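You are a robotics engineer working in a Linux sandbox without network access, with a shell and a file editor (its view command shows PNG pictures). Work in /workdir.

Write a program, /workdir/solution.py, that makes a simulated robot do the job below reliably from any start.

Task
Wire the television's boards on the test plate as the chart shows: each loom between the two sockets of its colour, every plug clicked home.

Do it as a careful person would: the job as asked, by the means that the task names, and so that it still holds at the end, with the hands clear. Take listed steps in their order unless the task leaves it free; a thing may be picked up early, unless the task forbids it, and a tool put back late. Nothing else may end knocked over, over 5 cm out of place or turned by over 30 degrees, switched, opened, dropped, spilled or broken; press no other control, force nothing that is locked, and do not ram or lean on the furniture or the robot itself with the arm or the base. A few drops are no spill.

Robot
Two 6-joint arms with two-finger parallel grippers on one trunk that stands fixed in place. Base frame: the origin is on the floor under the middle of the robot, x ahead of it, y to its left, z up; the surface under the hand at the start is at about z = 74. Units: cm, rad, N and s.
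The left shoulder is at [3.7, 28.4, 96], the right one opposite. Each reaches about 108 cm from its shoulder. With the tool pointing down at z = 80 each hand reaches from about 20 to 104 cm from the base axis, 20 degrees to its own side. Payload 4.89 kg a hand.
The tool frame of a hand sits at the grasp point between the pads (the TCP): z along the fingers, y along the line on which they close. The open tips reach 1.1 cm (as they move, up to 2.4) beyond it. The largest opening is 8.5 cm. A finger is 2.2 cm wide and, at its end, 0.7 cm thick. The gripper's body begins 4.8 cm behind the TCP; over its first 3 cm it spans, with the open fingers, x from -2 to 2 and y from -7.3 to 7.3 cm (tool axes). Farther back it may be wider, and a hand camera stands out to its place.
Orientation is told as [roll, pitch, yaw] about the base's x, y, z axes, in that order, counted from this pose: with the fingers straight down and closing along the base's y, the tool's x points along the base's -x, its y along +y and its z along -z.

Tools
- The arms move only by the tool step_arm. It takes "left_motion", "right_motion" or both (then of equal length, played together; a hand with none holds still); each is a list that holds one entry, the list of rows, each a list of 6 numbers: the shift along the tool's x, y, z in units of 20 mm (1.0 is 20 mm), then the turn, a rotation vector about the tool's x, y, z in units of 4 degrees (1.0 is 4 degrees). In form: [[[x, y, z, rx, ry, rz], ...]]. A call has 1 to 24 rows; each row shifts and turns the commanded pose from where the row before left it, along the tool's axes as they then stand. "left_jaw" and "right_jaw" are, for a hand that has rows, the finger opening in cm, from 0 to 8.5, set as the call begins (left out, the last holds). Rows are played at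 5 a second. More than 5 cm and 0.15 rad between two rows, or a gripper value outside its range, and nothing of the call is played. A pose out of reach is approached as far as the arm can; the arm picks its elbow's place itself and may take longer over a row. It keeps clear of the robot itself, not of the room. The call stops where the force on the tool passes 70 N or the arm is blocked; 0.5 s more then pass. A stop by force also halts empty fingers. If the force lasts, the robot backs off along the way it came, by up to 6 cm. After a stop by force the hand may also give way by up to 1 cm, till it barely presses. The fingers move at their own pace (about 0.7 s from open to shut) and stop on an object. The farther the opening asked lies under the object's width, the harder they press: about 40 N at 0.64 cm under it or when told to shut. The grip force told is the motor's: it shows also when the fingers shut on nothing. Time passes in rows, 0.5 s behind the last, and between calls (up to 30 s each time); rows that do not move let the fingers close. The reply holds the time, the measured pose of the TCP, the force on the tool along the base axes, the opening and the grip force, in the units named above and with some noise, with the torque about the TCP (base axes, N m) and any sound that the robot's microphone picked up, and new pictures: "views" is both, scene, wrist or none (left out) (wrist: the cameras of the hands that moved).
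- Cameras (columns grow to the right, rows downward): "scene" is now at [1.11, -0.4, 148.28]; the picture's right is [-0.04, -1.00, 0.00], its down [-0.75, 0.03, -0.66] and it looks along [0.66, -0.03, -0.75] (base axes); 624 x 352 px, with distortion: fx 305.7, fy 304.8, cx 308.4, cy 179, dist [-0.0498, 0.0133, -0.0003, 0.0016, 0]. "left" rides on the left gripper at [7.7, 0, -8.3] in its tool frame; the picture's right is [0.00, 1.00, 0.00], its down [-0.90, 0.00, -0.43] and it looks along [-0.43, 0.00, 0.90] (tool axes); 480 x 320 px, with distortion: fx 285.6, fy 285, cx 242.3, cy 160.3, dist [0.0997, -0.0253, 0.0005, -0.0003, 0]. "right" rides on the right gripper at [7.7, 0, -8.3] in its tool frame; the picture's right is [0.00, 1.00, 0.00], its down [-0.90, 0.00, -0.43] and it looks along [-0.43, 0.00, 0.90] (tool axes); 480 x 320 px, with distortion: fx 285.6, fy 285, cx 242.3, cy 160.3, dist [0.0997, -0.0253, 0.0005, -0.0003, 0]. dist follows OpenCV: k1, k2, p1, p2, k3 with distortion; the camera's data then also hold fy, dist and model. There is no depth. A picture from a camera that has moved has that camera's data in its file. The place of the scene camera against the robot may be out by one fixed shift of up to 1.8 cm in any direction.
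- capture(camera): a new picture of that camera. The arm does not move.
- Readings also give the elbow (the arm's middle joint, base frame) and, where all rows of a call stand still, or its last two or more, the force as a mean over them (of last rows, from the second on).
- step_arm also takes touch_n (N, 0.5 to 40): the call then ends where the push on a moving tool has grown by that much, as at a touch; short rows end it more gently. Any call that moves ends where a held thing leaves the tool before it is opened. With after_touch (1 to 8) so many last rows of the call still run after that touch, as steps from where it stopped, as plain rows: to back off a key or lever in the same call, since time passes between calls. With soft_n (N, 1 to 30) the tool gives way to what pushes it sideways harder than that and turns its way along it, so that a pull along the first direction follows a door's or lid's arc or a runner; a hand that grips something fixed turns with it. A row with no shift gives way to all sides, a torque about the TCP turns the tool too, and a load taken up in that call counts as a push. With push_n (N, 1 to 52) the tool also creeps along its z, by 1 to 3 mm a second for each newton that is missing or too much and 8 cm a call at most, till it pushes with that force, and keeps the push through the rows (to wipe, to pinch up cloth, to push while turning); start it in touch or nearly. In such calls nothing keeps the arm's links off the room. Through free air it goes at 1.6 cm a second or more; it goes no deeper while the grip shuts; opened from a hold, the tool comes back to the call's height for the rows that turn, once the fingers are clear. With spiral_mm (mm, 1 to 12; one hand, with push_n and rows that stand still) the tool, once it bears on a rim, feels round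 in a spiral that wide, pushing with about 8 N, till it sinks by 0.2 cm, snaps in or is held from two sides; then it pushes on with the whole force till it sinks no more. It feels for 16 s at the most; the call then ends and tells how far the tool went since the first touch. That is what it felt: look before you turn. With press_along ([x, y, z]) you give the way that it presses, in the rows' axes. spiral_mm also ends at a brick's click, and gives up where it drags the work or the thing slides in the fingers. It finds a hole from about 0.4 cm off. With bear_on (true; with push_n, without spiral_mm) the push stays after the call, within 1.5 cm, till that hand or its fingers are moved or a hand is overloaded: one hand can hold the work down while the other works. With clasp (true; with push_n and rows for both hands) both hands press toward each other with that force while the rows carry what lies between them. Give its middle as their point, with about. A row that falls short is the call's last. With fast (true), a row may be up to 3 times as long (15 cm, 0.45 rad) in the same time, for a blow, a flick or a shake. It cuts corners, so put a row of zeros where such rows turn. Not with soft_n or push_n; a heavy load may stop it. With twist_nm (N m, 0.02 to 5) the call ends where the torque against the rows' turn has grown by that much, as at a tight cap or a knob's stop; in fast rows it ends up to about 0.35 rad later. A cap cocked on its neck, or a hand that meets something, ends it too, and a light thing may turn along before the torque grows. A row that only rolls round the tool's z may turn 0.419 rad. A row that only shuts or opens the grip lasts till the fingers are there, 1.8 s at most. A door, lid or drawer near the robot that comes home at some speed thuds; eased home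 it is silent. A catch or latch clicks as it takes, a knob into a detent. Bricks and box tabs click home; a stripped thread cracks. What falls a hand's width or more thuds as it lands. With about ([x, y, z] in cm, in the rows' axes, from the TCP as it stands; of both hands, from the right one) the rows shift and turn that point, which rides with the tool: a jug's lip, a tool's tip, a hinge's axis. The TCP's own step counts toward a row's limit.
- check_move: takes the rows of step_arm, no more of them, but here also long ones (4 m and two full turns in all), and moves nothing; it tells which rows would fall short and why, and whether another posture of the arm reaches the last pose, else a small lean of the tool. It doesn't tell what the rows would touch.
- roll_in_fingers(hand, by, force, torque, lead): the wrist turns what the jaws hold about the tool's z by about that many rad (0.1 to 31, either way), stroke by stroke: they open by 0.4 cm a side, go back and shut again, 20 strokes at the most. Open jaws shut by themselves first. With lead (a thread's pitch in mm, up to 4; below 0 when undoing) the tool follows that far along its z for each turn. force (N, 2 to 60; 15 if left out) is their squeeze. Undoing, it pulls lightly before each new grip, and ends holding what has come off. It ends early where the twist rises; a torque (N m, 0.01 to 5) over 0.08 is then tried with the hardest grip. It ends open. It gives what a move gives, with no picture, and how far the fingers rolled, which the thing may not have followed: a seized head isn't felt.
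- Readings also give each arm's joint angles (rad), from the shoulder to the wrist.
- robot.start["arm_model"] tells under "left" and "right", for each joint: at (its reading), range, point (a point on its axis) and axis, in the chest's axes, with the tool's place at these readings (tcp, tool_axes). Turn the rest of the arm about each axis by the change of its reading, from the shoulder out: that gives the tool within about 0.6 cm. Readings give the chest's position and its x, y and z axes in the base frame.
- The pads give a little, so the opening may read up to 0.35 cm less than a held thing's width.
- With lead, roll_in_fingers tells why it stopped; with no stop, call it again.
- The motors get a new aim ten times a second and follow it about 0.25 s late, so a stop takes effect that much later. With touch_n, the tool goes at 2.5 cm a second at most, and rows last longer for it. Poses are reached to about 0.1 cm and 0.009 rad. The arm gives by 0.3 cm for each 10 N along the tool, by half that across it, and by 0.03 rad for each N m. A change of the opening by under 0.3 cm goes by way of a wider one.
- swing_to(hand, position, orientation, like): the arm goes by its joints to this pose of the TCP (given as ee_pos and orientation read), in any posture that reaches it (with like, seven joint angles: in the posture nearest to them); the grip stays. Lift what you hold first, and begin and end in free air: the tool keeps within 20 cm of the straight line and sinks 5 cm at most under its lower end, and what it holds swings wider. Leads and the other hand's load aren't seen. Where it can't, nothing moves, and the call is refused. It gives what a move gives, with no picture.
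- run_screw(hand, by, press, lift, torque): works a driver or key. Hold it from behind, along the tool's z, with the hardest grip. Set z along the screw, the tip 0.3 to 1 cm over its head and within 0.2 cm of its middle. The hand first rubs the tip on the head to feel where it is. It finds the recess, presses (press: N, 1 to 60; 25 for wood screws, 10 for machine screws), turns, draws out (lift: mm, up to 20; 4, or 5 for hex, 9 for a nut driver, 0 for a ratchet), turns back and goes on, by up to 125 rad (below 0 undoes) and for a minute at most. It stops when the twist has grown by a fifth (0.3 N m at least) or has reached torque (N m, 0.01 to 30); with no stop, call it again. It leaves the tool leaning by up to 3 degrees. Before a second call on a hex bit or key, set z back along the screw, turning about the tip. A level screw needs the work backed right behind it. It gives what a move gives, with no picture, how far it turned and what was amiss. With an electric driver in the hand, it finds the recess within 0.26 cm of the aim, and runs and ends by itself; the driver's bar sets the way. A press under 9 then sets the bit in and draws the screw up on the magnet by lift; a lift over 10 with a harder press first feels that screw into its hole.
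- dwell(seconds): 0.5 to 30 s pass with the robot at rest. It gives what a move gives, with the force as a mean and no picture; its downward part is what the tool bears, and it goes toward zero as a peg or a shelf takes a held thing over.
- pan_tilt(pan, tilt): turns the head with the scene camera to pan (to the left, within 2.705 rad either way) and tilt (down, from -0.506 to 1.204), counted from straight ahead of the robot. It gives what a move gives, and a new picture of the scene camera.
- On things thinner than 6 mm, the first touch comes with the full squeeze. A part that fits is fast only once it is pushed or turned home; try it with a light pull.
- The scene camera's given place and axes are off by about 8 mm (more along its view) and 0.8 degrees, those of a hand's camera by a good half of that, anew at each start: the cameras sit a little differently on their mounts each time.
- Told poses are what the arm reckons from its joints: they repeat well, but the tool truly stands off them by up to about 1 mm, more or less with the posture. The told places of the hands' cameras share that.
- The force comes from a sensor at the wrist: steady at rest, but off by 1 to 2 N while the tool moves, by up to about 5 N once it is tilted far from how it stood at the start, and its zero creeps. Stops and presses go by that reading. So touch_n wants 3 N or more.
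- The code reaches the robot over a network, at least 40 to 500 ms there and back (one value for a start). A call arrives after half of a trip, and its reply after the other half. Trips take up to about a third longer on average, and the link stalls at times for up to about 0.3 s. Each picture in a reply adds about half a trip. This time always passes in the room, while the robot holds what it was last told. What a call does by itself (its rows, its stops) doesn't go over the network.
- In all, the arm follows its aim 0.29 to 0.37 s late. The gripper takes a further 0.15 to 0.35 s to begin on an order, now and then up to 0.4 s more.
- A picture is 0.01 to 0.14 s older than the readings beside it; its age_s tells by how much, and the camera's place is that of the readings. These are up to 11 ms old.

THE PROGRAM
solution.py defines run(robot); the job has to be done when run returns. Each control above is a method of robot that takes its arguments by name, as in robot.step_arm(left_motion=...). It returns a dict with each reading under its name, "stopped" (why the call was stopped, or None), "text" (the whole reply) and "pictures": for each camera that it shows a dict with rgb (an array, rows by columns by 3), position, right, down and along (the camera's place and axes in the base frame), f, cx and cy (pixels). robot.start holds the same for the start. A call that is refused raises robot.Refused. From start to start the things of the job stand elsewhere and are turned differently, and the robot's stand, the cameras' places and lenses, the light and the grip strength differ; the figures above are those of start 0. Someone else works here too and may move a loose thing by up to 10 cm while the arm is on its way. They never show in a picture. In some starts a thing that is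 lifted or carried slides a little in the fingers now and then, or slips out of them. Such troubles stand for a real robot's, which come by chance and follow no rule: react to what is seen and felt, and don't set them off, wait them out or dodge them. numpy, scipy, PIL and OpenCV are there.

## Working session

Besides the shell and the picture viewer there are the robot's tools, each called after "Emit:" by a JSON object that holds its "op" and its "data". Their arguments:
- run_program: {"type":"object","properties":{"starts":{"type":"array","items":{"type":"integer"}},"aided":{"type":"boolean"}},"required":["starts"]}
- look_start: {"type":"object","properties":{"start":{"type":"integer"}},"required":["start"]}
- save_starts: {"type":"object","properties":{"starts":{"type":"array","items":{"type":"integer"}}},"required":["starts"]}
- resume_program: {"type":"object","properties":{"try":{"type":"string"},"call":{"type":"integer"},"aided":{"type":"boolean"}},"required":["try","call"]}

Start 0 reads:
time: 0.0
left_ee_pos: [65.47, 18.47, 101.47]
left_orientation: [0.0, -0.002, 0.0]
left_wrist_force: [0.0, 0.0, 0.0]
left_torque: [0.0, 0.0, 0.0]
left_grip_width: 8.53
left_gripper_force: 0.1
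left_joint angles: [0.166, 0.351, 0.0, 1.484, 1.836, 1.571, 0.166]
left_elbow: [20.3, 38.89, 135.91]
right_ee_pos: [58.21, -47.79, 103.1]
right_orientation: [0.002, 0.0, -0.002]
right_wrist_force: [0.0, 0.0, 0.0]
right_torque: [0.0, 0.0, 0.0]
right_grip_width: 8.53
right_gripper_force: 0.1
right_joint angles: [-0.368, 0.075, 0.0, 1.782, 1.857, 1.569, -0.368]
right_elbow: [9.2, -42.5, 138.4]
chest position: [0.0, 0.01, 96.0]
chest axes: [[1.0, 0.0, 0.0], [0.0, 1.0, 0.0], [0.0, 0.0, 1.0]]
head pan, tilt: [-0.04, 0.846]
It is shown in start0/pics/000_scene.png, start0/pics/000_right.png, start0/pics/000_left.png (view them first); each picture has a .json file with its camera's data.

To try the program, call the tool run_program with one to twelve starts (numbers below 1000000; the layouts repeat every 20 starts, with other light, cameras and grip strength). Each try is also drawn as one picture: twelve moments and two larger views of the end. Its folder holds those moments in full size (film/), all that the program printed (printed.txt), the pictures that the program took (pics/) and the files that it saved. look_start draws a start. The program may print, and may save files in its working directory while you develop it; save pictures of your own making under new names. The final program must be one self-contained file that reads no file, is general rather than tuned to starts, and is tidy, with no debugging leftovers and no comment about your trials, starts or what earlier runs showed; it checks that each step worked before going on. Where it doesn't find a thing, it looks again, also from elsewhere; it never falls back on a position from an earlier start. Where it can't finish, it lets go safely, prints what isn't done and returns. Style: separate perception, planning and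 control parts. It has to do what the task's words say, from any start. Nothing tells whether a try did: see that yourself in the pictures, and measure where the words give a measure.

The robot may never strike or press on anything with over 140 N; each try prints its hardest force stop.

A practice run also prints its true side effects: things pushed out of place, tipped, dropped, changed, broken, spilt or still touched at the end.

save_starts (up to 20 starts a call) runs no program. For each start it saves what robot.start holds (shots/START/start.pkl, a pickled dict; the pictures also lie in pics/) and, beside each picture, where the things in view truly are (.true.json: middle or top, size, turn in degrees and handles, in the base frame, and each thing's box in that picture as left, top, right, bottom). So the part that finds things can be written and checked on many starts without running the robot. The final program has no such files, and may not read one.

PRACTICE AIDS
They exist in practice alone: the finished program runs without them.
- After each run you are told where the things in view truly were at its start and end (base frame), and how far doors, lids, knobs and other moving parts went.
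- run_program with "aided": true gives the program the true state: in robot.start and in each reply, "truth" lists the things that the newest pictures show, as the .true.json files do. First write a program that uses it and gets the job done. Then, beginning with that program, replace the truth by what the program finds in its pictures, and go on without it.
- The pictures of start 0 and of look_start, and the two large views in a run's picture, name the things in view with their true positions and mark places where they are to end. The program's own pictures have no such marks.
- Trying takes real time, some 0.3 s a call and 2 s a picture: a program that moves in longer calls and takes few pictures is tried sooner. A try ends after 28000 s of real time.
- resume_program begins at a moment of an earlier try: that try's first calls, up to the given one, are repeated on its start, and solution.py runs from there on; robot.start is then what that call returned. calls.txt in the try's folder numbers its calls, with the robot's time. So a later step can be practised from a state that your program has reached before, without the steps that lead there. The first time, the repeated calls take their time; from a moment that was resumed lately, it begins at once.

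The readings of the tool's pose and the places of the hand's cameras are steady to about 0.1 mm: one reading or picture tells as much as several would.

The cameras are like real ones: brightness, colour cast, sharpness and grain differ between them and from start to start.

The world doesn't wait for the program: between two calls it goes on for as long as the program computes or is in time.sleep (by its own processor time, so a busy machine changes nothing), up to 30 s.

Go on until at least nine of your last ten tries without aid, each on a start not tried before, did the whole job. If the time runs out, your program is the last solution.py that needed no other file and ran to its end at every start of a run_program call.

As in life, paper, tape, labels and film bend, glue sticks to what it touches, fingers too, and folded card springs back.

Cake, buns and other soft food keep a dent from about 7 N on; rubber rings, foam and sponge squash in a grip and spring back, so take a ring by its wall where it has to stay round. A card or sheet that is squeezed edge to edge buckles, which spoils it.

```bash
cd /workdir; ls -laR . | head -50; cat start0/pics/*.json; nproc; free -g; python3 -c "import cv2, scipy, numpy; print(cv2.__version__, scipy.__version__, numpy.__version__)"; pip list 2>/dev/null
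```

```text
.:
total 16
drwxr-xr-x  4 agent agent 4096 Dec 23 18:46 .
drwxr-xr-x 22 root  root  4096 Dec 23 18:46 ..
drwxr-xr-x  2 agent agent 4096 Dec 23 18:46 pics
drwxr-xr-x  3 agent agent 4096 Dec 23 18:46 start0

./pics:
total 8
drwxr-xr-x 2 agent agent 4096 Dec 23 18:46 .
drwxr-xr-x 4 agent agent 4096 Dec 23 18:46 ..

./start0:
total 12
drwxr-xr-x 3 agent agent 4096 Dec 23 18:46 .
drwxr-xr-x 4 agent agent 4096 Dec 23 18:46 ..
drwxr-xr-x 2 agent agent 4096 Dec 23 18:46 pics

./start0/pics:
total 732
drwxr-xr-x 2 agent agent   4096 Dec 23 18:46 .
drwxr-xr-x 3 agent agent   4096 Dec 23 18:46 ..
-rw-r--r-- 1 agent agent    269 Jan  1  1970 000_left.json
-rw-r--r-- 1 agent agent 218089 Jan  1  1970 000_left.png
-rw-r--r-- 1 agent agent    272 Jan  1  1970 000_right.json
-rw-r--r-- 1 agent agent 198533 Jan  1  1970 000_right.png
-rw-r--r-- 1 agent agent    274 Jan  1  1970 000_scene.json
-rw-r--r-- 1 agent agent 303507 Jan  1  1970 000_scene.png
{"position": [57.84, 18.5, 109.71], "right": [-0.0009, 1.0, 0.0005], "down": [0.902, 0.0006, 0.4319], "along": [0.4319, 0.0009, -0.902], "f": 285.6, "cx": 242.3, "cy": 160.3, "fy": 285.0, "dist": [0.0997, -0.0253, 0.0005, -0.0003, 0], "model": "radial", "age_s": 0.105}{"position": [50.5, -47.71, 111.37], "right": [0.0006, 1.0, 0.0019], "down": [0.9029, -0.0014, 0.4301], "along": [0.4301, 0.0015, -0.9028], "f": 285.6, "cx": 242.3, "cy": 160.3, "fy": 285.0, "dist": [0.0997, -0.0253, 0.0005, -0.0003, 0], "model": "radial", "age_s": 0.118}{"position": [1.11, -0.4, 148.28], "right": [-0.0406, -0.9992, 0.0], "down": [-0.7486, 0.0304, -0.6623], "along": [0.6618, -0.0269, -0.7492], "f": 305.7, "cx": 308.4, "cy": 179.0, "fy": 304.8, "dist": [-0.0498, 0.0133, -0.0003, 0.0016, 0], "model": "radial", "age_s": 0.109}2
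               total        used        free      shared  buff/cache   available
Mem:               3           0           3           0           0           3
Swap:              0           0           0
4.12.0 1.16.1 2.3.5
```

View /workdir/start0/pics/000_scene.png

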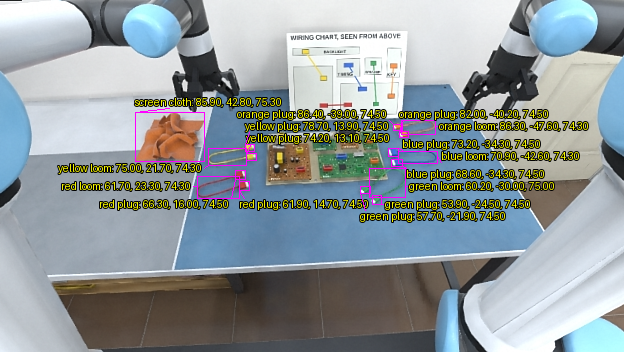

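View /workdir/start0/pics/000_left.png

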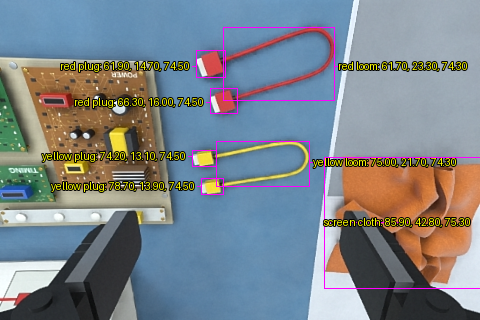

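View /workdir/start0/pics/000_right.png

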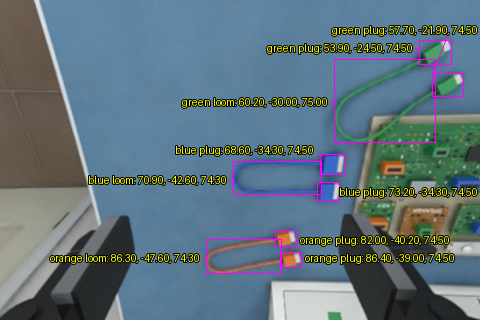

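Emit:
{"op": "save_starts", "data": {"starts": [0,1,2,3,4,5,6,7,8,9,10,11,12,13,14,15,16,17,18,19]}}

```text
shots/0: start.pkl, pics/000_scene.true.json, pics/000_right.true.json, pics/000_left.true.json
shots/1: start.pkl, pics/000_scene.true.json, pics/000_right.true.json, pics/000_left.true.json
shots/2: start.pkl, pics/000_scene.true.json, pics/000_right.true.json, pics/000_left.true.json
shots/3: start.pkl, pics/000_scene.true.json, pics/000_right.true.json, pics/000_left.true.json
shots/4: start.pkl, pics/000_scene.true.json, pics/000_right.true.json, pics/000_left.true.json
shots/5: start.pkl, pics/000_scene.true.json, pics/000_right.true.json, pics/000_left.true.json
shots/6: start.pkl, pics/000_scene.true.json, pics/000_right.true.json, pics/000_left.true.json
shots/7: start.pkl, pics/000_scene.true.json, pics/000_right.true.json, pics/000_left.true.json
shots/8: start.pkl, pics/000_scene.true.json, pics/000_right.true.json, pics/000_left.true.json
shots/9: start.pkl, pics/000_scene.true.json, pics/000_right.true.json, pics/000_left.true.json
shots/10: start.pkl, pics/000_scene.true.json, pics/000_right.true.json, pics/000_left.true.json
shots/11: start.pkl, pics/000_scene.true.json, pics/000_right.true.json, pics/000_left.true.json
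shots/12: start.pkl, pics/000_scene.true.json, pics/000_right.true.json, pics/000_left.true.json
shots/13: start.pkl, pics/000_scene.true.json, pics/000_right.true.json, pics/000_left.true.json
shots/14: start.pkl, pics/000_scene.true.json, pics/000_right.true.json, pics/000_left.true.json
shots/15: start.pkl, pics/000_scene.true.json, pics/000_right.true.json, pics/000_left.true.json
shots/16: start.pkl, pics/000_scene.true.json, pics/000_right.true.json, pics/000_left.true.json
shots/17: start.pkl, pics/000_scene.true.json, pics/000_right.true.json, pics/000_left.true.json
shots/18: start.pkl, pics/000_scene.true.json, pics/000_right.true.json, pics/000_left.true.json
shots/19: start.pkl, pics/000_scene.true.json, pics/000_right.true.json, pics/000_left.true.json
```

Emit:
{"op": "look_start", "data": {"start": 1}}

```text
time: 0.0
left_ee_pos: [55.07, 28.4, 109.26]
left_orientation: [0.0, 0.002, 0.0]
left_wrist_force: [0.0, 0.0, 0.0]
left_torque: [0.0, 0.0, 0.0]
left_grip_width: 8.53
left_gripper_force: 0.1
left_joint angles: [0.003, 0.005, 0.0, 1.693, 1.698, 1.571, 0.003]
left_elbow: [6.3, 41.28, 138.5]
right_ee_pos: [52.6, -19.37, 108.68]
right_orientation: [0.0, 0.0, 0.0]
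right_wrist_force: [0.0, 0.0, 0.0]
right_torque: [0.0, 0.0, 0.0]
right_grip_width: 8.53
right_gripper_force: 0.0
right_joint angles: [0.19, 0.03, 0.0, 1.686, 1.714, 1.571, 0.19]
right_elbow: [7.11, -41.11, 138.5]
chest position: [0.0, -0.0, 96.01]
chest axes: [[1.0, 0.0, 0.0], [0.0, 1.0, 0.0], [0.0, 0.0, 1.0]]
head pan, tilt: [0.171, 0.841]
pictures: runs/002_start1/pics/000_scene.png, runs/002_start1/pics/000_right.png, runs/002_start1/pics/000_left.png
```

```bash
cd /workdir; ls -R shots/0; for f in shots/0/pics/*.true.json; do echo $f; cat $f; echo; done; python3 -c "
import pickle
d=pickle.load(open('shots/0/start.pkl','rb'))
for k,v in d.items():
    if k=='pictures':
        for c,p in v.items(): print(c,{a:(b if a!='rgb' else b.shape) for a,b in p.items()})
    else: print(k,v)
"
```

```text
shots/0:
pics
start.pkl

shots/0/pics:
000_left.json
000_left.png
000_left.true.json
000_right.json
000_right.png
000_right.true.json
000_scene.json
000_scene.png
000_scene.true.json
shots/0/pics/000_left.true.json
{"time_s": 0.0, "things": [{"name": "red loom", "centre": [61.7, 23.3, 74.3], "corners": [[61.8, 28.7, 74.2], [58.6, 27.7, 74.2], [61.5, 16.2, 74.5], [65.9, 17.5, 74.5]], "top_z": 74.5, "box": [223, 27, 334, 100]}, {"name": "red plug", "centre": [61.9, 14.7, 74.5], "size": [1.0, 2.4, 2.7], "yaw": -59.0, "tilt": 90, "foot_top_z": [74.0, 75.0], "box": [196, 50, 225, 77]}, {"name": "red plug", "centre": [66.3, 16.0, 74.5], "size": [1.0, 2.4, 2.7], "yaw": -121.0, "tilt": 90, "foot_top_z": [74.0, 75.0], "box": [210, 88, 237, 113]}, {"name": "yellow loom", "centre": [75.0, 21.7, 74.3], "corners": [[75.7, 27.0, 74.2], [72.4, 26.4, 74.2], [73.9, 14.7, 74.5], [78.4, 15.5, 74.5]], "top_z": 74.5, "box": [216, 141, 309, 186]}, {"name": "yellow plug", "centre": [74.2, 13.1, 74.5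], "size": [1.0, 1.8, 2.7], "yaw": 69.0, "tilt": 90, "foot_top_z": [74.0, 75.0], "box": [192, 150, 216, 166]}, {"name": "yellow plug", "centre": [78.7, 13.9, 74.5], "size": [1.0, 1.8, 2.7], "yaw": 116.0, "tilt": 90, "foot_top_z": [74.0, 75.0], "box": [201, 178, 223, 194]}, {"name": "blue loom", "centre": [70.9, -42.6, 74.3], "corners": [[73.2, -35.9, 74.5], [68.6, -35.9, 74.5], [69.3, -47.7, 74.2], [72.6, -47.7, 74.2]], "top_z": 74.5}, {"name": "blue plug", "centre": [68.6, -34.3, 74.5], "size": [1.0, 2.8, 2.7], "yaw": 84.0, "tilt": 90, "foot_top_z": [74.0, 75.0]}, {"name": "blue plug", "centre": [73.2, -34.3, 74.5], "size": [1.0, 2.8, 2.7], "yaw": 102.0, "tilt": 90, "foot_top_z": [74.0, 75.0]}, {"name": "green loom", "centre": [60.2, -30.0, 75.0], "corners": [[58.6, -23.2, 74.5], [54.8, -25.8, 74.5], [61.0, -35.1, 75.1], [64.3, -32.6, 76.2]], "top_z": 76.3}, {"name": "green plug", "centre": [53.9, -24.5, 74.5], "size": [1.0, 1.5, 2.7], "yaw": 149.0, "tilt": 90, "foot_top_z": [74.0, 75.0]}, {"name": "green plug", "centre": [57.7, -21.9, 74.5], "size": [1.0, 1.5, 2.7], "yaw": 164.0, "tilt": 90, "foot_top_z": [74.0, 75.0]}, {"name": "orange loom", "centre": [86.3, -47.6, 74.3], "corners": [[86.8, -40.5, 74.5], [82.4, -41.7, 74.5], [86.0, -53.0, 74.2], [89.2, -52.1, 74.2]], "top_z": 74.5}, {"name": "orange plug", "centre": [82.0, -40.2, 74.5], "size": [1.0, 2.1, 2.7], "yaw": 26.0, "tilt": 90, "foot_top_z": [74.0, 75.0]}, {"name": "orange plug", "centre": [86.4, -39.0, 74.5], "size": [1.0, 2.1, 2.7], "yaw": -101.0, "tilt": 90, "foot_top_z": [74.0, 75.0]}, {"name": "screen cloth", "centre": [85.9, 42.8, 75.3], "corners": [[96.9, 52.1, 74.4], [75.1, 52.6, 74.2], [74.1, 32.4, 74.1], [95.2, 32.4, 74.1]], "top_z": 78.8, "own_corners": [[74.1, 32.4, 74.1], [95.2, 32.4, 74.1], [96.9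, 52.1, 74.4], [75.1, 52.6, 74.2]], "lies_open": 0.43, "box": [324, 157, 494, 288]}]}
shots/0/pics/000_right.true.json
{"time_s": 0.0, "things": [{"name": "red loom", "centre": [61.7, 23.3, 74.3], "corners": [[61.8, 28.7, 74.2], [58.6, 27.7, 74.2], [61.5, 16.2, 74.5], [65.9, 17.5, 74.5]], "top_z": 74.5}, {"name": "red plug", "centre": [61.9, 14.7, 74.5], "size": [1.0, 2.4, 2.7], "yaw": -59.0, "tilt": 90, "foot_top_z": [74.0, 75.0]}, {"name": "red plug", "centre": [66.3, 16.0, 74.5], "size": [1.0, 2.4, 2.7], "yaw": -121.0, "tilt": 90, "foot_top_z": [74.0, 75.0]}, {"name": "yellow loom", "centre": [75.0, 21.7, 74.3], "corners": [[75.7, 27.0, 74.2], [72.4, 26.4, 74.2], [73.9, 14.7, 74.5], [78.4, 15.5, 74.5]], "top_z": 74.5}, {"name": "yellow plug", "centre": [74.2, 13.1, 74.5], "size": [1.0, 1.8, 2.7], "yaw": 69.0, "tilt": 90, "foot_top_z": [74.0, 75.0]}, {"name": "yellow plug", "centre": [78.7, 13.9, 74.5], "size": [1.0, 1.8, 2.7], "yaw": 116.0, "tilt": 90, "foot_top_z": [74.0, 75.0]}, {"name": "blue loom", "centre": [70.9, -42.6, 74.3], "corners": [[73.2, -35.9, 74.5], [68.6, -35.9, 74.5], [69.3, -47.7, 74.2], [72.6, -47.7, 74.2]], "top_z": 74.5, "box": [233, 161, 321, 194]}, {"name": "blue plug", "centre": [68.6, -34.3, 74.5], "size": [1.0, 2.8, 2.7], "yaw": 84.0, "tilt": 90, "foot_top_z": [74.0, 75.0], "box": [320, 154, 344, 174]}, {"name": "blue plug", "centre": [73.2, -34.3, 74.5], "size": [1.0, 2.8, 2.7], "yaw": 102.0, "tilt": 90, "foot_top_z": [74.0, 75.0], "box": [317, 182, 339, 201]}, {"name": "green loom", "centre": [60.2, -30.0, 75.0], "corners": [[58.6, -23.2, 74.5], [54.8, -25.8, 74.5], [61.0, -35.1, 75.1], [64.3, -32.6, 76.2]], "top_z": 76.3, "box": [334, 59, 435, 142]}, {"name": "green plug", "centre": [53.9, -24.5, 74.5], "size": [1.0, 1.5, 2.7], "yaw": 149.0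, "tilt": 90, "foot_top_z": [74.0, 75.0], "box": [419, 40, 451, 64]}, {"name": "green plug", "centre": [57.7, -21.9, 74.5], "size": [1.0, 1.5, 2.7], "yaw": 164.0, "tilt": 90, "foot_top_z": [74.0, 75.0], "box": [432, 73, 463, 96]}, {"name": "orange loom", "centre": [86.3, -47.6, 74.3], "corners": [[86.8, -40.5, 74.5], [82.4, -41.7, 74.5], [86.0, -53.0, 74.2], [89.2, -52.1, 74.2]], "top_z": 74.5, "box": [206, 239, 281, 273]}, {"name": "orange plug", "centre": [82.0, -40.2, 74.5], "size": [1.0, 2.1, 2.7], "yaw": 26.0, "tilt": 90, "foot_top_z": [74.0, 75.0], "box": [275, 230, 296, 246]}, {"name": "orange plug", "centre": [86.4, -39.0, 74.5], "size": [1.0, 2.1, 2.7], "yaw": -101.0, "tilt": 90, "foot_top_z": [74.0, 75.0], "box": [280, 252, 301, 267]}, {"name": "screen cloth", "centre": [85.9, 42.8, 75.3], "corners": [[96.9, 52.1, 74.4], [75.1, 52.6, 74.2], [74.1, 32.4, 74.1], [95.2, 32.4, 74.1]], "top_z": 78.8, "own_corners": [[74.1, 32.4, 74.1], [95.2, 32.4, 74.1], [96.9, 52.1, 74.4], [75.1, 52.6, 74.2]], "lies_open": 0.43}]}
shots/0/pics/000_scene.true.json
{"time_s": 0.0, "things": [{"name": "red loom", "centre": [61.7, 23.3, 74.3], "corners": [[61.8, 28.7, 74.2], [58.6, 27.7, 74.2], [61.5, 16.2, 74.5], [65.9, 17.5, 74.5]], "top_z": 74.5, "box": [197, 176, 239, 198]}, {"name": "red plug", "centre": [61.9, 14.7, 74.5], "size": [1.0, 2.4, 2.7], "yaw": -59.0, "tilt": 90, "foot_top_z": [74.0, 75.0], "box": [239, 181, 249, 190]}, {"name": "red plug", "centre": [66.3, 16.0, 74.5], "size": [1.0, 2.4, 2.7], "yaw": -121.0, "tilt": 90, "foot_top_z": [74.0, 75.0], "box": [235, 170, 245, 179]}, {"name": "yellow loom", "centre": [75.0, 21.7, 74.3], "corners": [[75.7, 27.0, 74.2], [72.4, 26.4, 74.2], [73.9, 14.7, 74.5], [78.4, 15.5, 74.5]], "top_z": 74.5, "box": [208, 148, 246, 165]}, {"name":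 "yellow plug", "centre": [74.2, 13.1, 74.5], "size": [1.0, 1.8, 2.7], "yaw": 69.0, "tilt": 90, "foot_top_z": [74.0, 75.0], "box": [246, 153, 256, 160]}, {"name": "yellow plug", "centre": [78.7, 13.9, 74.5], "size": [1.0, 1.8, 2.7], "yaw": 116.0, "tilt": 90, "foot_top_z": [74.0, 75.0], "box": [245, 144, 254, 151]}, {"name": "blue loom", "centre": [70.9, -42.6, 74.3], "corners": [[73.2, -35.9, 74.5], [68.6, -35.9, 74.5], [69.3, -47.7, 74.2], [72.6, -47.7, 74.2]], "top_z": 74.5, "box": [398, 151, 437, 163]}, {"name": "blue plug", "centre": [68.6, -34.3, 74.5], "size": [1.0, 2.8, 2.7], "yaw": 84.0, "tilt": 90, "foot_top_z": [74.0, 75.0], "box": [391, 159, 402, 166]}, {"name": "blue plug", "centre": [73.2, -34.3, 74.5], "size": [1.0, 2.8, 2.7], "yaw": 102.0, "tilt": 90, "foot_top_z": [74.0, 75.0], "box": [388, 148, 398, 156]}, {"name": "green loom", "centre": [60.2, -30.0, 75.0], "corners": [[58.6, -23.2, 74.5], [54.8, -25.8, 74.5], [61.0, -35.1, 75.1], [64.3, -32.6, 76.2]], "top_z": 76.3, "box": [369, 168, 405, 197]}, {"name": "green plug", "centre": [53.9, -24.5, 74.5], "size": [1.0, 1.5, 2.7], "yaw": 149.0, "tilt": 90, "foot_top_z": [74.0, 75.0], "box": [372, 195, 381, 204]}, {"name": "green plug", "centre": [57.7, -21.9, 74.5], "size": [1.0, 1.5, 2.7], "yaw": 164.0, "tilt": 90, "foot_top_z": [74.0, 75.0], "box": [360, 186, 370, 193]}, {"name": "orange loom", "centre": [86.3, -47.6, 74.3], "corners": [[86.8, -40.5, 74.5], [82.4, -41.7, 74.5], [86.0, -53.0, 74.2], [89.2, -52.1, 74.2]], "top_z": 74.5, "box": [401, 120, 435, 134]}, {"name": "orange plug", "centre": [82.0, -40.2, 74.5], "size": [1.0, 2.1, 2.7], "yaw": 26.0, "tilt": 90, "foot_top_z": [74.0, 75.0], "box": [399, 131, 408, 137]}, {"name": "orange plug", "centre": [86.4, -39.0, 74.5], "size": [1.0, 2.1, 2.7], "yaw":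 -101.0, "tilt": 90, "foot_top_z": [74.0, 75.0], "box": [393, 124, 402, 130]}, {"name": "screen cloth", "centre": [85.9, 42.8, 75.3], "corners": [[96.9, 52.1, 74.4], [75.1, 52.6, 74.2], [74.1, 32.4, 74.1], [95.2, 32.4, 74.1]], "top_z": 78.8, "own_corners": [[74.1, 32.4, 74.1], [95.2, 32.4, 74.1], [96.9, 52.1, 74.4], [75.1, 52.6, 74.2]], "lies_open": 0.43, "box": [135, 112, 204, 161]}]}
stopped None
text time: 0.0
left_ee_pos: [65.47, 18.47, 101.47]
left_orientation: [0.0, -0.002, 0.0]
left_wrist_force: [0.0, 0.0, 0.0]
left_torque: [0.0, 0.0, 0.0]
left_grip_width: 8.53
left_gripper_force: 0.1
left_joint angles: [0.166, 0.351, 0.0, 1.484, 1.836, 1.571, 0.166]
left_elbow: [20.3, 38.89, 135.91]
right_ee_pos: [58.21, -47.79, 103.1]
right_orientation: [0.002, 0.0, -0.002]
right_wrist_force: [0.0, 0.0, 0.0]
right_torque: [0.0, 0.0, 0.0]
right_grip_width: 8.53
right_gripper_force: 0.1
right_joint angles: [-0.368, 0.075, 0.0, 1.782, 1.857, 1.569, -0.368]
right_elbow: [9.2, -42.5, 138.4]
chest position: [0.0, 0.01, 96.0]
chest axes: [[1.0, 0.0, 0.0], [0.0, 1.0, 0.0], [0.0, 0.0, 1.0]]
head pan, tilt: [-0.04, 0.846]
time 0.0
left_ee_pos [65.47, 18.47, 101.47]
left_orientation [0.0, -0.002, 0.0]
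left_wrist_force [0.0, 0.0, 0.0]
left_torque [0.0, 0.0, 0.0]
left_grip_width 8.53
left_gripper_force 0.1
left_joint angles [0.166, 0.351, 0.0, 1.484, 1.836, 1.571, 0.166]
left_elbow [20.3, 38.89, 135.91]
right_ee_pos [58.21, -47.79, 103.1]
right_orientation [0.002, 0.0, -0.002]
right_wrist_force [0.0, 0.0, 0.0]
right_torque [0.0, 0.0, 0.0]
right_grip_width 8.53
right_gripper_force 0.1
right_joint angles [-0.368, 0.075, 0.0, 1.782, 1.857, 1.569, -0.368]
right_elbow [9.2, -42.5, 138.4]
chest position [0.0, 0.01, 96.0]
chest axes [[1.0, 0.0, 0.0], [0.0, 1.0, 0.0], [0.0, 0.0, 1.0]]
head pan, tilt [-0.04, 0.846]
scene {'position': array([  1.11,  -0.4 , 148.28]), 'right': array([-0.0406, -0.9992,  0.    ]), 'down': array([-0.7486,  0.0304, -0.6623]), 'along': array([ 0.6618, -0.0269, -0.7492]), 'f': 305.7, 'cx': 308.4, 'cy': 179.0, 'fy': 304.8, 'dist': array([-0.0498,  0.0133, -0.0003,  0.0016,  0.    ]), 'model': 'radial', 'age_s': 0.109, 'rgb': (352, 624, 3)}
right {'position': array([ 50.5 , -47.71, 111.37]), 'right': array([6.0e-04, 1.0e+00, 1.9e-03]), 'down': array([ 0.9029, -0.0014,  0.4301]), 'along': array([ 0.4301,  0.0015, -0.9028]), 'f': 285.6, 'cx': 242.3, 'cy': 160.3, 'fy': 285.0, 'dist': array([ 0.0997, -0.0253,  0.0005, -0.0003,  0.    ]), 'model': 'radial', 'age_s': 0.118, 'rgb': (320, 480, 3)}
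left {'position': array([ 57.84,  18.5 , 109.71]), 'right': array([-9.e-04,  1.e+00,  5.e-04]), 'down': array([9.020e-01, 6.000e-04, 4.319e-01]), 'along': array([ 4.319e-01,  9.000e-04, -9.020e-01]), 'f': 285.6, 'cx': 242.3, 'cy': 160.3, 'fy': 285.0, 'dist': array([ 0.0997, -0.0253,  0.0005, -0.0003,  0.    ]), 'model': 'radial', 'age_s': 0.105, 'rgb': (320, 480, 3)}
arm_model {'left': {'at': [0.16546, 0.35168, 0.0, 1.48318, 1.83626, 1.57062, 0.16598], 'range': [[-2.96706, 2.96706], [-1.65806, 1.95477], [0.0, 0.0], [0.03491, 2.86234], [-1.15192, 4.76475], [-2.96706, 2.96706], [-3.05433, 3.05433]], 'point': [[6.0, 42.0, 0.0], [3.73, 28.39, 0.0], [3.73, 28.39, 0.0], [20.32, 38.9, 39.9], [57.65, 32.66, 29.67], [55.56, 20.14, 29.67], [65.43, 18.49, 19.69]], 'axis': [[0.0, 0.0, -1.0], [0.1647, 0.9863, 0.0], [0.0, 0.0, 0.0], [0.1647, 0.9863, 0.0], [-0.1647, -0.9863, 0.0], [0.9863, -0.1647, 0.0015], [-0.0014, 0.0003, 1.0]], 'slides': [False, False, False, False, False, False, False], 'tcp': [65.45, 18.48, 5.48], 'tool_axes': [[-1.0, -0.0006, -0.0014], [-0.0006, 1.0, -0.0004], [0.0014, -0.0003, -1.0]]}, 'right': {'at': [-0.36861, 0.07487, 0.0, 1.78268, 1.85703, 1.56975, -0.36774], 'range': [[-2.96706, 2.96706], [-1.65806, 1.95477], [0.0, 0.0], [0.03491, 2.86234], [-1.15192, 4.76475], [-2.96706, 2.96706], [-3.05433, 3.05433]], 'point': [[6.0, -42.0, 0.0], [10.97, -29.13, 0.0], [10.97, -29.13, 0.0], [9.22, -42.49, 42.38], [44.29, -56.04, 31.29], [48.87, -44.2, 31.29], [58.19, -47.79, 21.29]], 'axis': [[0.0, 0.0, 1.0], [0.3604, 0.9328, 0.0], [0.0, 0.0, 0.0], [0.3604, 0.9328, 0.0], [-0.3604, -0.9328, 0.0], [-0.9328, 0.3604, 0.0006], [-0.0002, 0.0011, -1.0]], 'slides': [False, False, False, False, False, False, False], 'tcp': [58.19, -47.77, 7.08], 'tool_axes': [[-1.0, 0.001, 0.0002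], [0.001, 1.0, 0.0011], [-0.0002, 0.0011, -1.0]]}}
```

View /workdir/runs/002_start1/pics/000_scene.png

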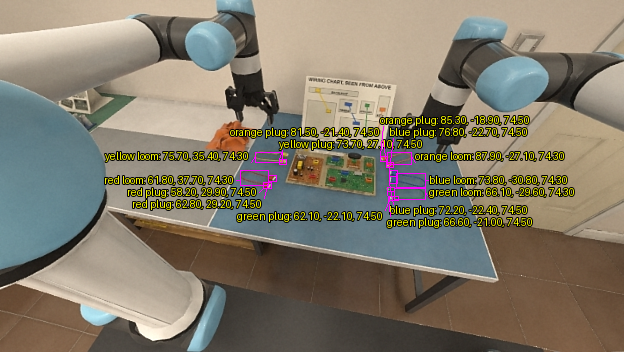

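```bash
cd /workdir; mkdir -p tmp; cat > tmp/m1.py <<'E'
import pickle, cv2, numpy as np, json
ims=[]
for s in range(20):
    d=pickle.load(open(f'shots/{s}/start.pkl','rb'))
    p=d['pictures']['scene']
    # top view
    xs=np.arange(110,40,-0.2); ys=np.arange(60,-60,-0.2)
    X,Y=np.meshgrid(xs,ys,indexing='ij')
    P=np.stack([X,Y,np.full_like(X,74.5)],-1)-p['position']
    u=P@p['right']/(P@p['along']); v=P@p['down']/(P@p['along'])
    k=p['dist']; r2=u*u+v*v; f=1+k[0]*r2+k[1]*r2*r2
    im=cv2.remap(p['rgb'],(u*f*p['f']+p['cx']).astype('f4'),(v*f*p['fy']+p['cy']).astype('f4'),cv2.INTER_CUBIC)
    im=cv2.cvtColor(im,cv2.COLOR_RGB2BGR)
    cv2.putText(im,str(s),(5,20),0,0.7,(0,255,255),2)
    ims.append(im)
    t=json.load(open(f'shots/{s}/pics/000_scene.true.json'))['things']
    print(s,d['left_ee_pos'],d['right_ee_pos'],d['head pan, tilt'],d['chest position'])
    print('   ',[(x['name'],x['centre']) for x in t if 'plug' not in x['name'] and 'loom' not in x['name']])
    print('   ',[(x['name'][:3],x['centre'],x['size'][1]) for x in t if 'plug' in x['name']])
for k in range(2):
    a=ims[k*10:k*10+10]+[ims[0]*0]*2
    cv2.imwrite(f'tmp/m{k}.png',np.vstack([np.hstack(a[i*3:i*3+3]) for i in range(4)]))
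E
python3 tmp/m1.py
```

```text
0 [65.47, 18.47, 101.47] [58.21, -47.79, 103.1] [-0.04, 0.846] [0.0, 0.01, 96.0]
    [('screen cloth', [85.9, 42.8, 75.3])]
    [('red', [61.9, 14.7, 74.5], 2.4), ('red', [66.3, 16.0, 74.5], 2.4), ('yel', [74.2, 13.1, 74.5], 1.8), ('yel', [78.7, 13.9, 74.5], 1.8), ('blu', [68.6, -34.3, 74.5], 2.8), ('blu', [73.2, -34.3, 74.5], 2.8), ('gre', [53.9, -24.5, 74.5], 1.5), ('gre', [57.7, -21.9, 74.5], 1.5), ('ora', [82.0, -40.2, 74.5], 2.1), ('ora', [86.4, -39.0, 74.5], 2.1)]
1 [55.07, 28.4, 109.26] [52.6, -19.37, 108.68] [0.171, 0.841] [0.0, -0.0, 96.01]
    []
    [('red', [58.2, 29.9, 74.5], 2.4), ('red', [62.8, 29.2, 74.5], 2.4), ('yel', [73.7, 27.1, 74.5], 1.8), ('yel', [78.2, 27.2, 74.5], 1.8), ('blu', [72.2, -22.4, 74.5], 2.8), ('blu', [76.8, -22.7, 74.5], 2.8), ('gre', [62.1, -22.1, 74.5], 1.5), ('gre', [66.6, -21.0, 74.5], 1.5), ('ora', [81.5, -21.4, 74.5], 2.1), ('ora', [85.3, -18.9, 74.5], 2.1)]
2 [61.55, 28.37, 107.69] [68.0, -30.07, 99.81] [0.101, 0.845] [0.01, -0.02, 96.01]
    []
    [('red', [55.5, 33.1, 74.5], 2.4), ('red', [59.5, 35.4, 74.5], 2.4), ('yel', [73.3, 33.7, 74.5], 1.8), ('yel', [77.8, 32.6, 74.5], 1.8), ('blu', [71.1, -13.2, 74.5], 2.8), ('blu', [75.7, -13.4, 74.5], 2.8), ('gre', [51.9, -10.0, 74.5], 1.5), ('gre', [56.4, -11.1, 74.5], 1.5), ('ora', [81.7, -18.1, 74.5], 2.1), ('ora', [86.3, -17.5, 74.5], 2.1)]
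3 [58.47, 18.27, 100.04] [60.37, -32.35, 99.01] [-0.023, 0.853] [-0.0, -0.0, 96.0]
    []
    [('red', [55.3, 27.0, 74.5], 2.4), ('red', [59.8, 26.5, 74.5], 2.4), ('yel', [72.5, 33.7, 74.5], 1.8), ('yel', [77.0, 32.9, 74.5], 1.8), ('blu', [66.0, -19.4, 74.5], 2.8), ('blu', [70.6, -19.1, 74.5], 2.8), ('gre', [51.7, -7.8, 74.5], 1.5), ('gre', [56.3, -7.1, 74.5], 1.5), ('ora', [86.7, -23.2, 74.5], 2.1), ('ora', [90.8, -21.2, 74.5], 2.1)]
4 [65.83, 27.7, 109.11] [65.67, -37.46, 99.19] [0.019, 0.911] [-0.01, -0.02, 95.99]
    [('wiring chart', [88.7, 9.1, 87.3])]
    [('red', [50.4, 29.5, 74.5], 2.4), ('red', [54.9, 30.5, 74.5], 2.4), ('yel', [67.2, 27.1, 74.5], 1.8), ('yel', [71.7, 27.7, 74.5], 1.8), ('blu', [60.8, -21.9, 74.5], 2.8), ('blu', [65.4, -22.0, 74.5], 2.8), ('gre', [44.3, -18.5, 74.5], 1.5), ('gre', [48.9, -19.1, 74.5], 1.5), ('ora', [71.0, -21.4, 74.5], 2.1), ('ora', [75.6, -22.0, 74.5], 2.1)]
5 [55.67, 21.17, 99.69] [52.9, -18.62, 108.66] [0.077, 0.941] [0.02, 0.0, 96.0]
    [('wiring chart', [89.0, 10.8, 87.3])]
    [('red', [50.5, 30.9, 74.5], 2.4), ('red', [55.0, 30.2, 74.5], 2.4), ('yel', [59.1, 26.5, 74.5], 1.8), ('yel', [63.7, 26.1, 74.5], 1.8), ('blu', [60.3, -21.2, 74.5], 2.8), ('blu', [64.9, -21.5, 74.5], 2.8), ('gre', [40.5, -18.4, 74.5], 1.5), ('gre', [44.1, -15.6, 74.5], 1.5), ('ora', [73.6, -18.0, 74.5], 2.1), ('ora', [78.2, -18.1, 74.5], 2.1)]
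6 [53.1, 17.95, 103.43] [59.43, -31.39, 106.0] [-0.044, 0.862] [-0.01, -0.01, 96.01]
    []
    [('red', [51.0, 22.0, 74.5], 2.4), ('red', [55.6, 22.2, 74.5], 2.4), ('yel', [72.4, 25.0, 74.5], 1.8), ('yel', [76.8, 23.5, 74.5], 1.8), ('blu', [64.4, -23.6, 74.5], 2.8), ('blu', [69.0, -23.6, 74.5], 2.8), ('gre', [48.6, -17.0, 74.5], 1.5), ('gre', [53.1, -18.0, 74.5], 1.5), ('ora', [80.5, -26.3, 74.5], 2.1), ('ora', [85.2, -26.2, 74.5], 2.1)]
7 [52.95, 18.46, 108.19] [59.36, -28.74, 98.96] [0.01, 0.81] [0.0, -0.0, 95.99]
    []
    [('red', [61.9, 23.4, 74.5], 2.4), ('red', [66.4, 24.4, 74.5], 2.4), ('yel', [76.4, 23.9, 74.5], 1.8), ('yel', [80.8, 22.6, 74.5], 1.8), ('blu', [75.3, -28.4, 74.5], 2.8), ('blu', [79.6, -26.9, 74.5], 2.8), ('gre', [57.5, -15.8, 74.5], 1.5), ('gre', [61.5, -13.6, 74.5], 1.5), ('ora', [92.6, -25.0, 74.5], 2.1), ('ora', [96.9, -26.6, 74.5], 2.1)]
8 [56.27, 22.82, 107.44] [62.55, -22.35, 107.83] [0.028, 0.962] [0.02, 0.0, 95.99]
    [('wiring chart', [85.1, 14.2, 87.3])]
    [('red', [42.2, 28.6, 74.5], 2.4), ('red', [46.5, 30.4, 74.5], 2.4), ('yel', [63.3, 30.8, 74.5], 1.8), ('yel', [67.5, 28.9, 74.5], 1.8), ('blu', [57.1, -21.3, 74.5], 2.8), ('blu', [61.5, -22.5, 74.5], 2.8), ('gre', [36.5, -13.8, 74.5], 1.5), ('gre', [40.5, -16.0, 74.5], 1.5), ('ora', [66.5, -21.0, 74.5], 2.1), ('ora', [70.9, -19.8, 74.5], 2.1)]
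9 [54.56, 12.89, 109.26] [53.24, -29.07, 100.94] [-0.147, 0.902] [0.02, -0.01, 96.01]
    []
    [('red', [45.3, 18.2, 74.5], 2.4), ('red', [48.8, 15.2, 74.5], 2.4), ('yel', [65.2, 19.2, 74.5], 1.8), ('yel', [69.6, 20.5, 74.5], 1.8), ('blu', [62.6, -30.8, 74.5], 2.8), ('blu', [67.0, -29.6, 74.5], 2.8), ('gre', [49.1, -28.4, 74.5], 1.5), ('gre', [53.4, -30.0, 74.5], 1.5), ('ora', [76.3, -28.8, 74.5], 2.1), ('ora', [80.9, -28.6, 74.5], 2.1)]
10 [54.06, 14.78, 100.98] [51.51, -30.99, 102.45] [0.045, 0.878] [-0.02, -0.0, 96.0]
    []
    [('red', [47.1, 9.2, 74.5], 2.4), ('red', [51.0, 11.6, 74.5], 2.4), ('yel', [83.3, 22.1, 74.5], 1.8), ('yel', [87.8, 21.3, 74.5], 1.8), ('blu', [66.6, -25.6, 74.5], 2.8), ('blu', [71.1, -26.5, 74.5], 2.8), ('gre', [50.2, -19.5, 74.5], 1.5), ('gre', [54.2, -21.8, 74.5], 1.5), ('ora', [76.2, -24.8, 74.5], 2.1), ('ora', [80.3, -26.9, 74.5], 2.1)]
11 [65.89, 17.92, 104.81] [63.56, -45.92, 104.48] [-0.197, 0.864] [-0.01, -0.01, 96.01]
    [('wiring chart', [93.8, -5.9, 87.3])]
    [('red', [51.1, 20.7, 74.5], 2.4), ('red', [55.2, 18.7, 74.5], 2.4), ('yel', [66.3, 21.1, 74.5], 1.8), ('yel', [70.9, 21.5, 74.5], 1.8), ('blu', [66.1, -32.7, 74.5], 2.8), ('blu', [70.6, -33.5, 74.5], 2.8), ('gre', [51.3, -30.3, 74.5], 1.5), ('gre', [55.8, -31.5, 74.5], 1.5), ('ora', [78.2, -32.3, 74.5], 2.1), ('ora', [82.7, -32.9, 74.5], 2.1)]
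12 [55.56, 29.63, 102.58] [52.36, -19.98, 107.51] [0.026, 0.845] [-0.01, 0.01, 96.0]
    []
    [('red', [54.2, 33.3, 74.5], 2.4), ('red', [58.8, 32.8, 74.5], 2.4), ('yel', [80.2, 33.2, 74.5], 1.8), ('yel', [84.8, 33.7, 74.5], 1.8), ('blu', [65.0, -18.8, 74.5], 2.8), ('blu', [69.6, -18.9, 74.5], 2.8), ('gre', [55.5, -17.4, 74.5], 1.5), ('gre', [59.5, -19.6, 74.5], 1.5), ('ora', [77.4, -18.4, 74.5], 2.1), ('ora', [81.9, -19.1, 74.5], 2.1)]
13 [56.48, 22.15, 99.03] [54.29, -13.95, 109.79] [0.089, 0.915] [-0.0, 0.0, 96.02]
    [('wiring chart', [92.2, 9.9, 87.3])]
    [('red', [42.4, 29.9, 74.5], 2.4), ('red', [46.7, 31.6, 74.5], 2.4), ('yel', [69.3, 36.5, 74.5], 1.8), ('yel', [73.5, 34.6, 74.5], 1.8), ('blu', [60.4, -18.8, 74.5], 2.8), ('blu', [64.4, -21.0, 74.5], 2.8), ('gre', [39.5, -1.8, 74.5], 1.5), ('gre', [44.1, -1.7, 74.5], 1.5), ('ora', [72.2, -15.1, 74.5], 2.1), ('ora', [76.6, -16.4, 74.5], 2.1)]
14 [54.16, 14.48, 106.55] [61.82, -33.1, 101.88] [0.04, 0.897] [-0.0, 0.0, 96.0]
    [('wiring chart', [96.0, -12.0, 87.3])]
    [('red', [55.6, 19.6, 74.5], 2.4), ('red', [59.9, 21.3, 74.5], 2.4), ('yel', [70.7, 18.8, 74.5], 1.8), ('yel', [74.9, 20.8, 74.5], 1.8), ('blu', [71.9, -28.6, 74.5], 2.8), ('blu', [76.5, -28.1, 74.5], 2.8), ('gre', [51.9, -28.8, 74.5], 1.5), ('gre', [56.5, -28.5, 74.5], 1.5), ('ora', [78.5, -33.6, 74.5], 2.1), ('ora', [82.9, -32.1, 74.5], 2.1)]
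15 [67.28, 34.33, 108.86] [60.33, -25.96, 109.55] [-0.017, 0.913] [0.01, -0.0, 96.01]
    [('screen cloth', [70.9, 57.8, 75.3])]
    [('red', [41.2, 29.4, 74.5], 2.4), ('red', [45.8, 28.5, 74.5], 2.4), ('yel', [59.9, 28.8, 74.5], 1.8), ('yel', [64.2, 30.4, 74.5], 1.8), ('blu', [56.9, -21.2, 74.5], 2.8), ('blu', [61.3, -22.7, 74.5], 2.8), ('gre', [36.8, -10.7, 74.5], 1.5), ('gre', [41.4, -10.8, 74.5], 1.5), ('ora', [73.5, -20.3, 74.5], 2.1), ('ora', [78.1, -20.4, 74.5], 2.1)]
16 [54.54, 12.93, 107.56] [59.88, -39.6, 100.89] [-0.021, 0.819] [0.0, -0.01, 95.99]
    []
    [('red', [64.4, 22.2, 74.5], 2.4), ('red', [68.6, 24.1, 74.5], 2.4), ('yel', [82.3, 22.0, 74.5], 1.8), ('yel', [86.9, 21.6, 74.5], 1.8), ('blu', [72.5, -23.3, 74.5], 2.8), ('blu', [77.2, -23.2, 74.5], 2.8), ('gre', [62.4, -26.4, 74.5], 1.5), ('gre', [66.8, -24.9, 74.5], 1.5), ('ora', [79.1, -29.7, 74.5], 2.1), ('ora', [83.7, -29.7, 74.5], 2.1)]
17 [70.16, 35.57, 101.8] [51.71, -21.69, 107.15] [0.002, 0.848] [-0.0, -0.0, 96.0]
    [('screen cloth', [85.9, 62.8, 75.3])]
    [('red', [55.2, 30.2, 74.5], 2.4), ('red', [59.8, 30.7, 74.5], 2.4), ('yel', [76.2, 35.8, 74.5], 1.8), ('yel', [80.6, 34.4, 74.5], 1.8), ('blu', [72.6, -16.5, 74.5], 2.8), ('blu', [77.0, -15.4, 74.5], 2.8), ('gre', [53.1, -15.7, 74.5], 1.5), ('gre', [56.8, -13.0, 74.5], 1.5), ('ora', [86.3, -18.4, 74.5], 2.1), ('ora', [90.8, -17.7, 74.5], 2.1)]
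18 [53.22, 17.4, 101.68] [59.68, -20.2, 99.57] [0.134, 0.841] [0.0, -0.0, 95.99]
    []
    [('red', [53.5, 30.3, 74.5], 2.4), ('red', [57.2, 29.8, 74.5], 2.4), ('yel', [69.6, 28.2, 74.5], 1.8), ('yel', [74.0, 29.7, 74.5], 1.8), ('blu', [70.1, -23.9, 74.6], 2.8), ('blu', [73.0, -24.5, 74.5], 2.8), ('gre', [58.0, -22.9, 74.5], 1.5), ('gre', [62.1, -20.8, 74.5], 1.5), ('ora', [78.0, -20.7, 74.5], 2.1), ('ora', [81.9, -18.4, 74.5], 2.1)]
19 [58.73, 28.58, 100.32] [58.68, -20.93, 108.75] [0.188, 0.881] [-0.01, -0.01, 96.0]
    [('wiring chart', [87.9, 17.4, 87.3])]
    [('red', [53.1, 36.1, 74.5], 2.4), ('red', [57.2, 34.1, 74.5], 2.4), ('yel', [66.2, 38.4, 74.5], 1.8), ('yel', [70.3, 36.3, 74.5], 1.8), ('blu', [63.0, -16.6, 74.5], 2.8), ('blu', [67.6, -16.9, 74.5], 2.8), ('gre', [47.5, -15.5, 74.5], 1.5), ('gre', [51.7, -13.6, 74.5], 1.5), ('ora', [82.2, -11.5, 74.5], 2.1), ('ora', [86.6, -10.2, 74.5], 2.1)]
```

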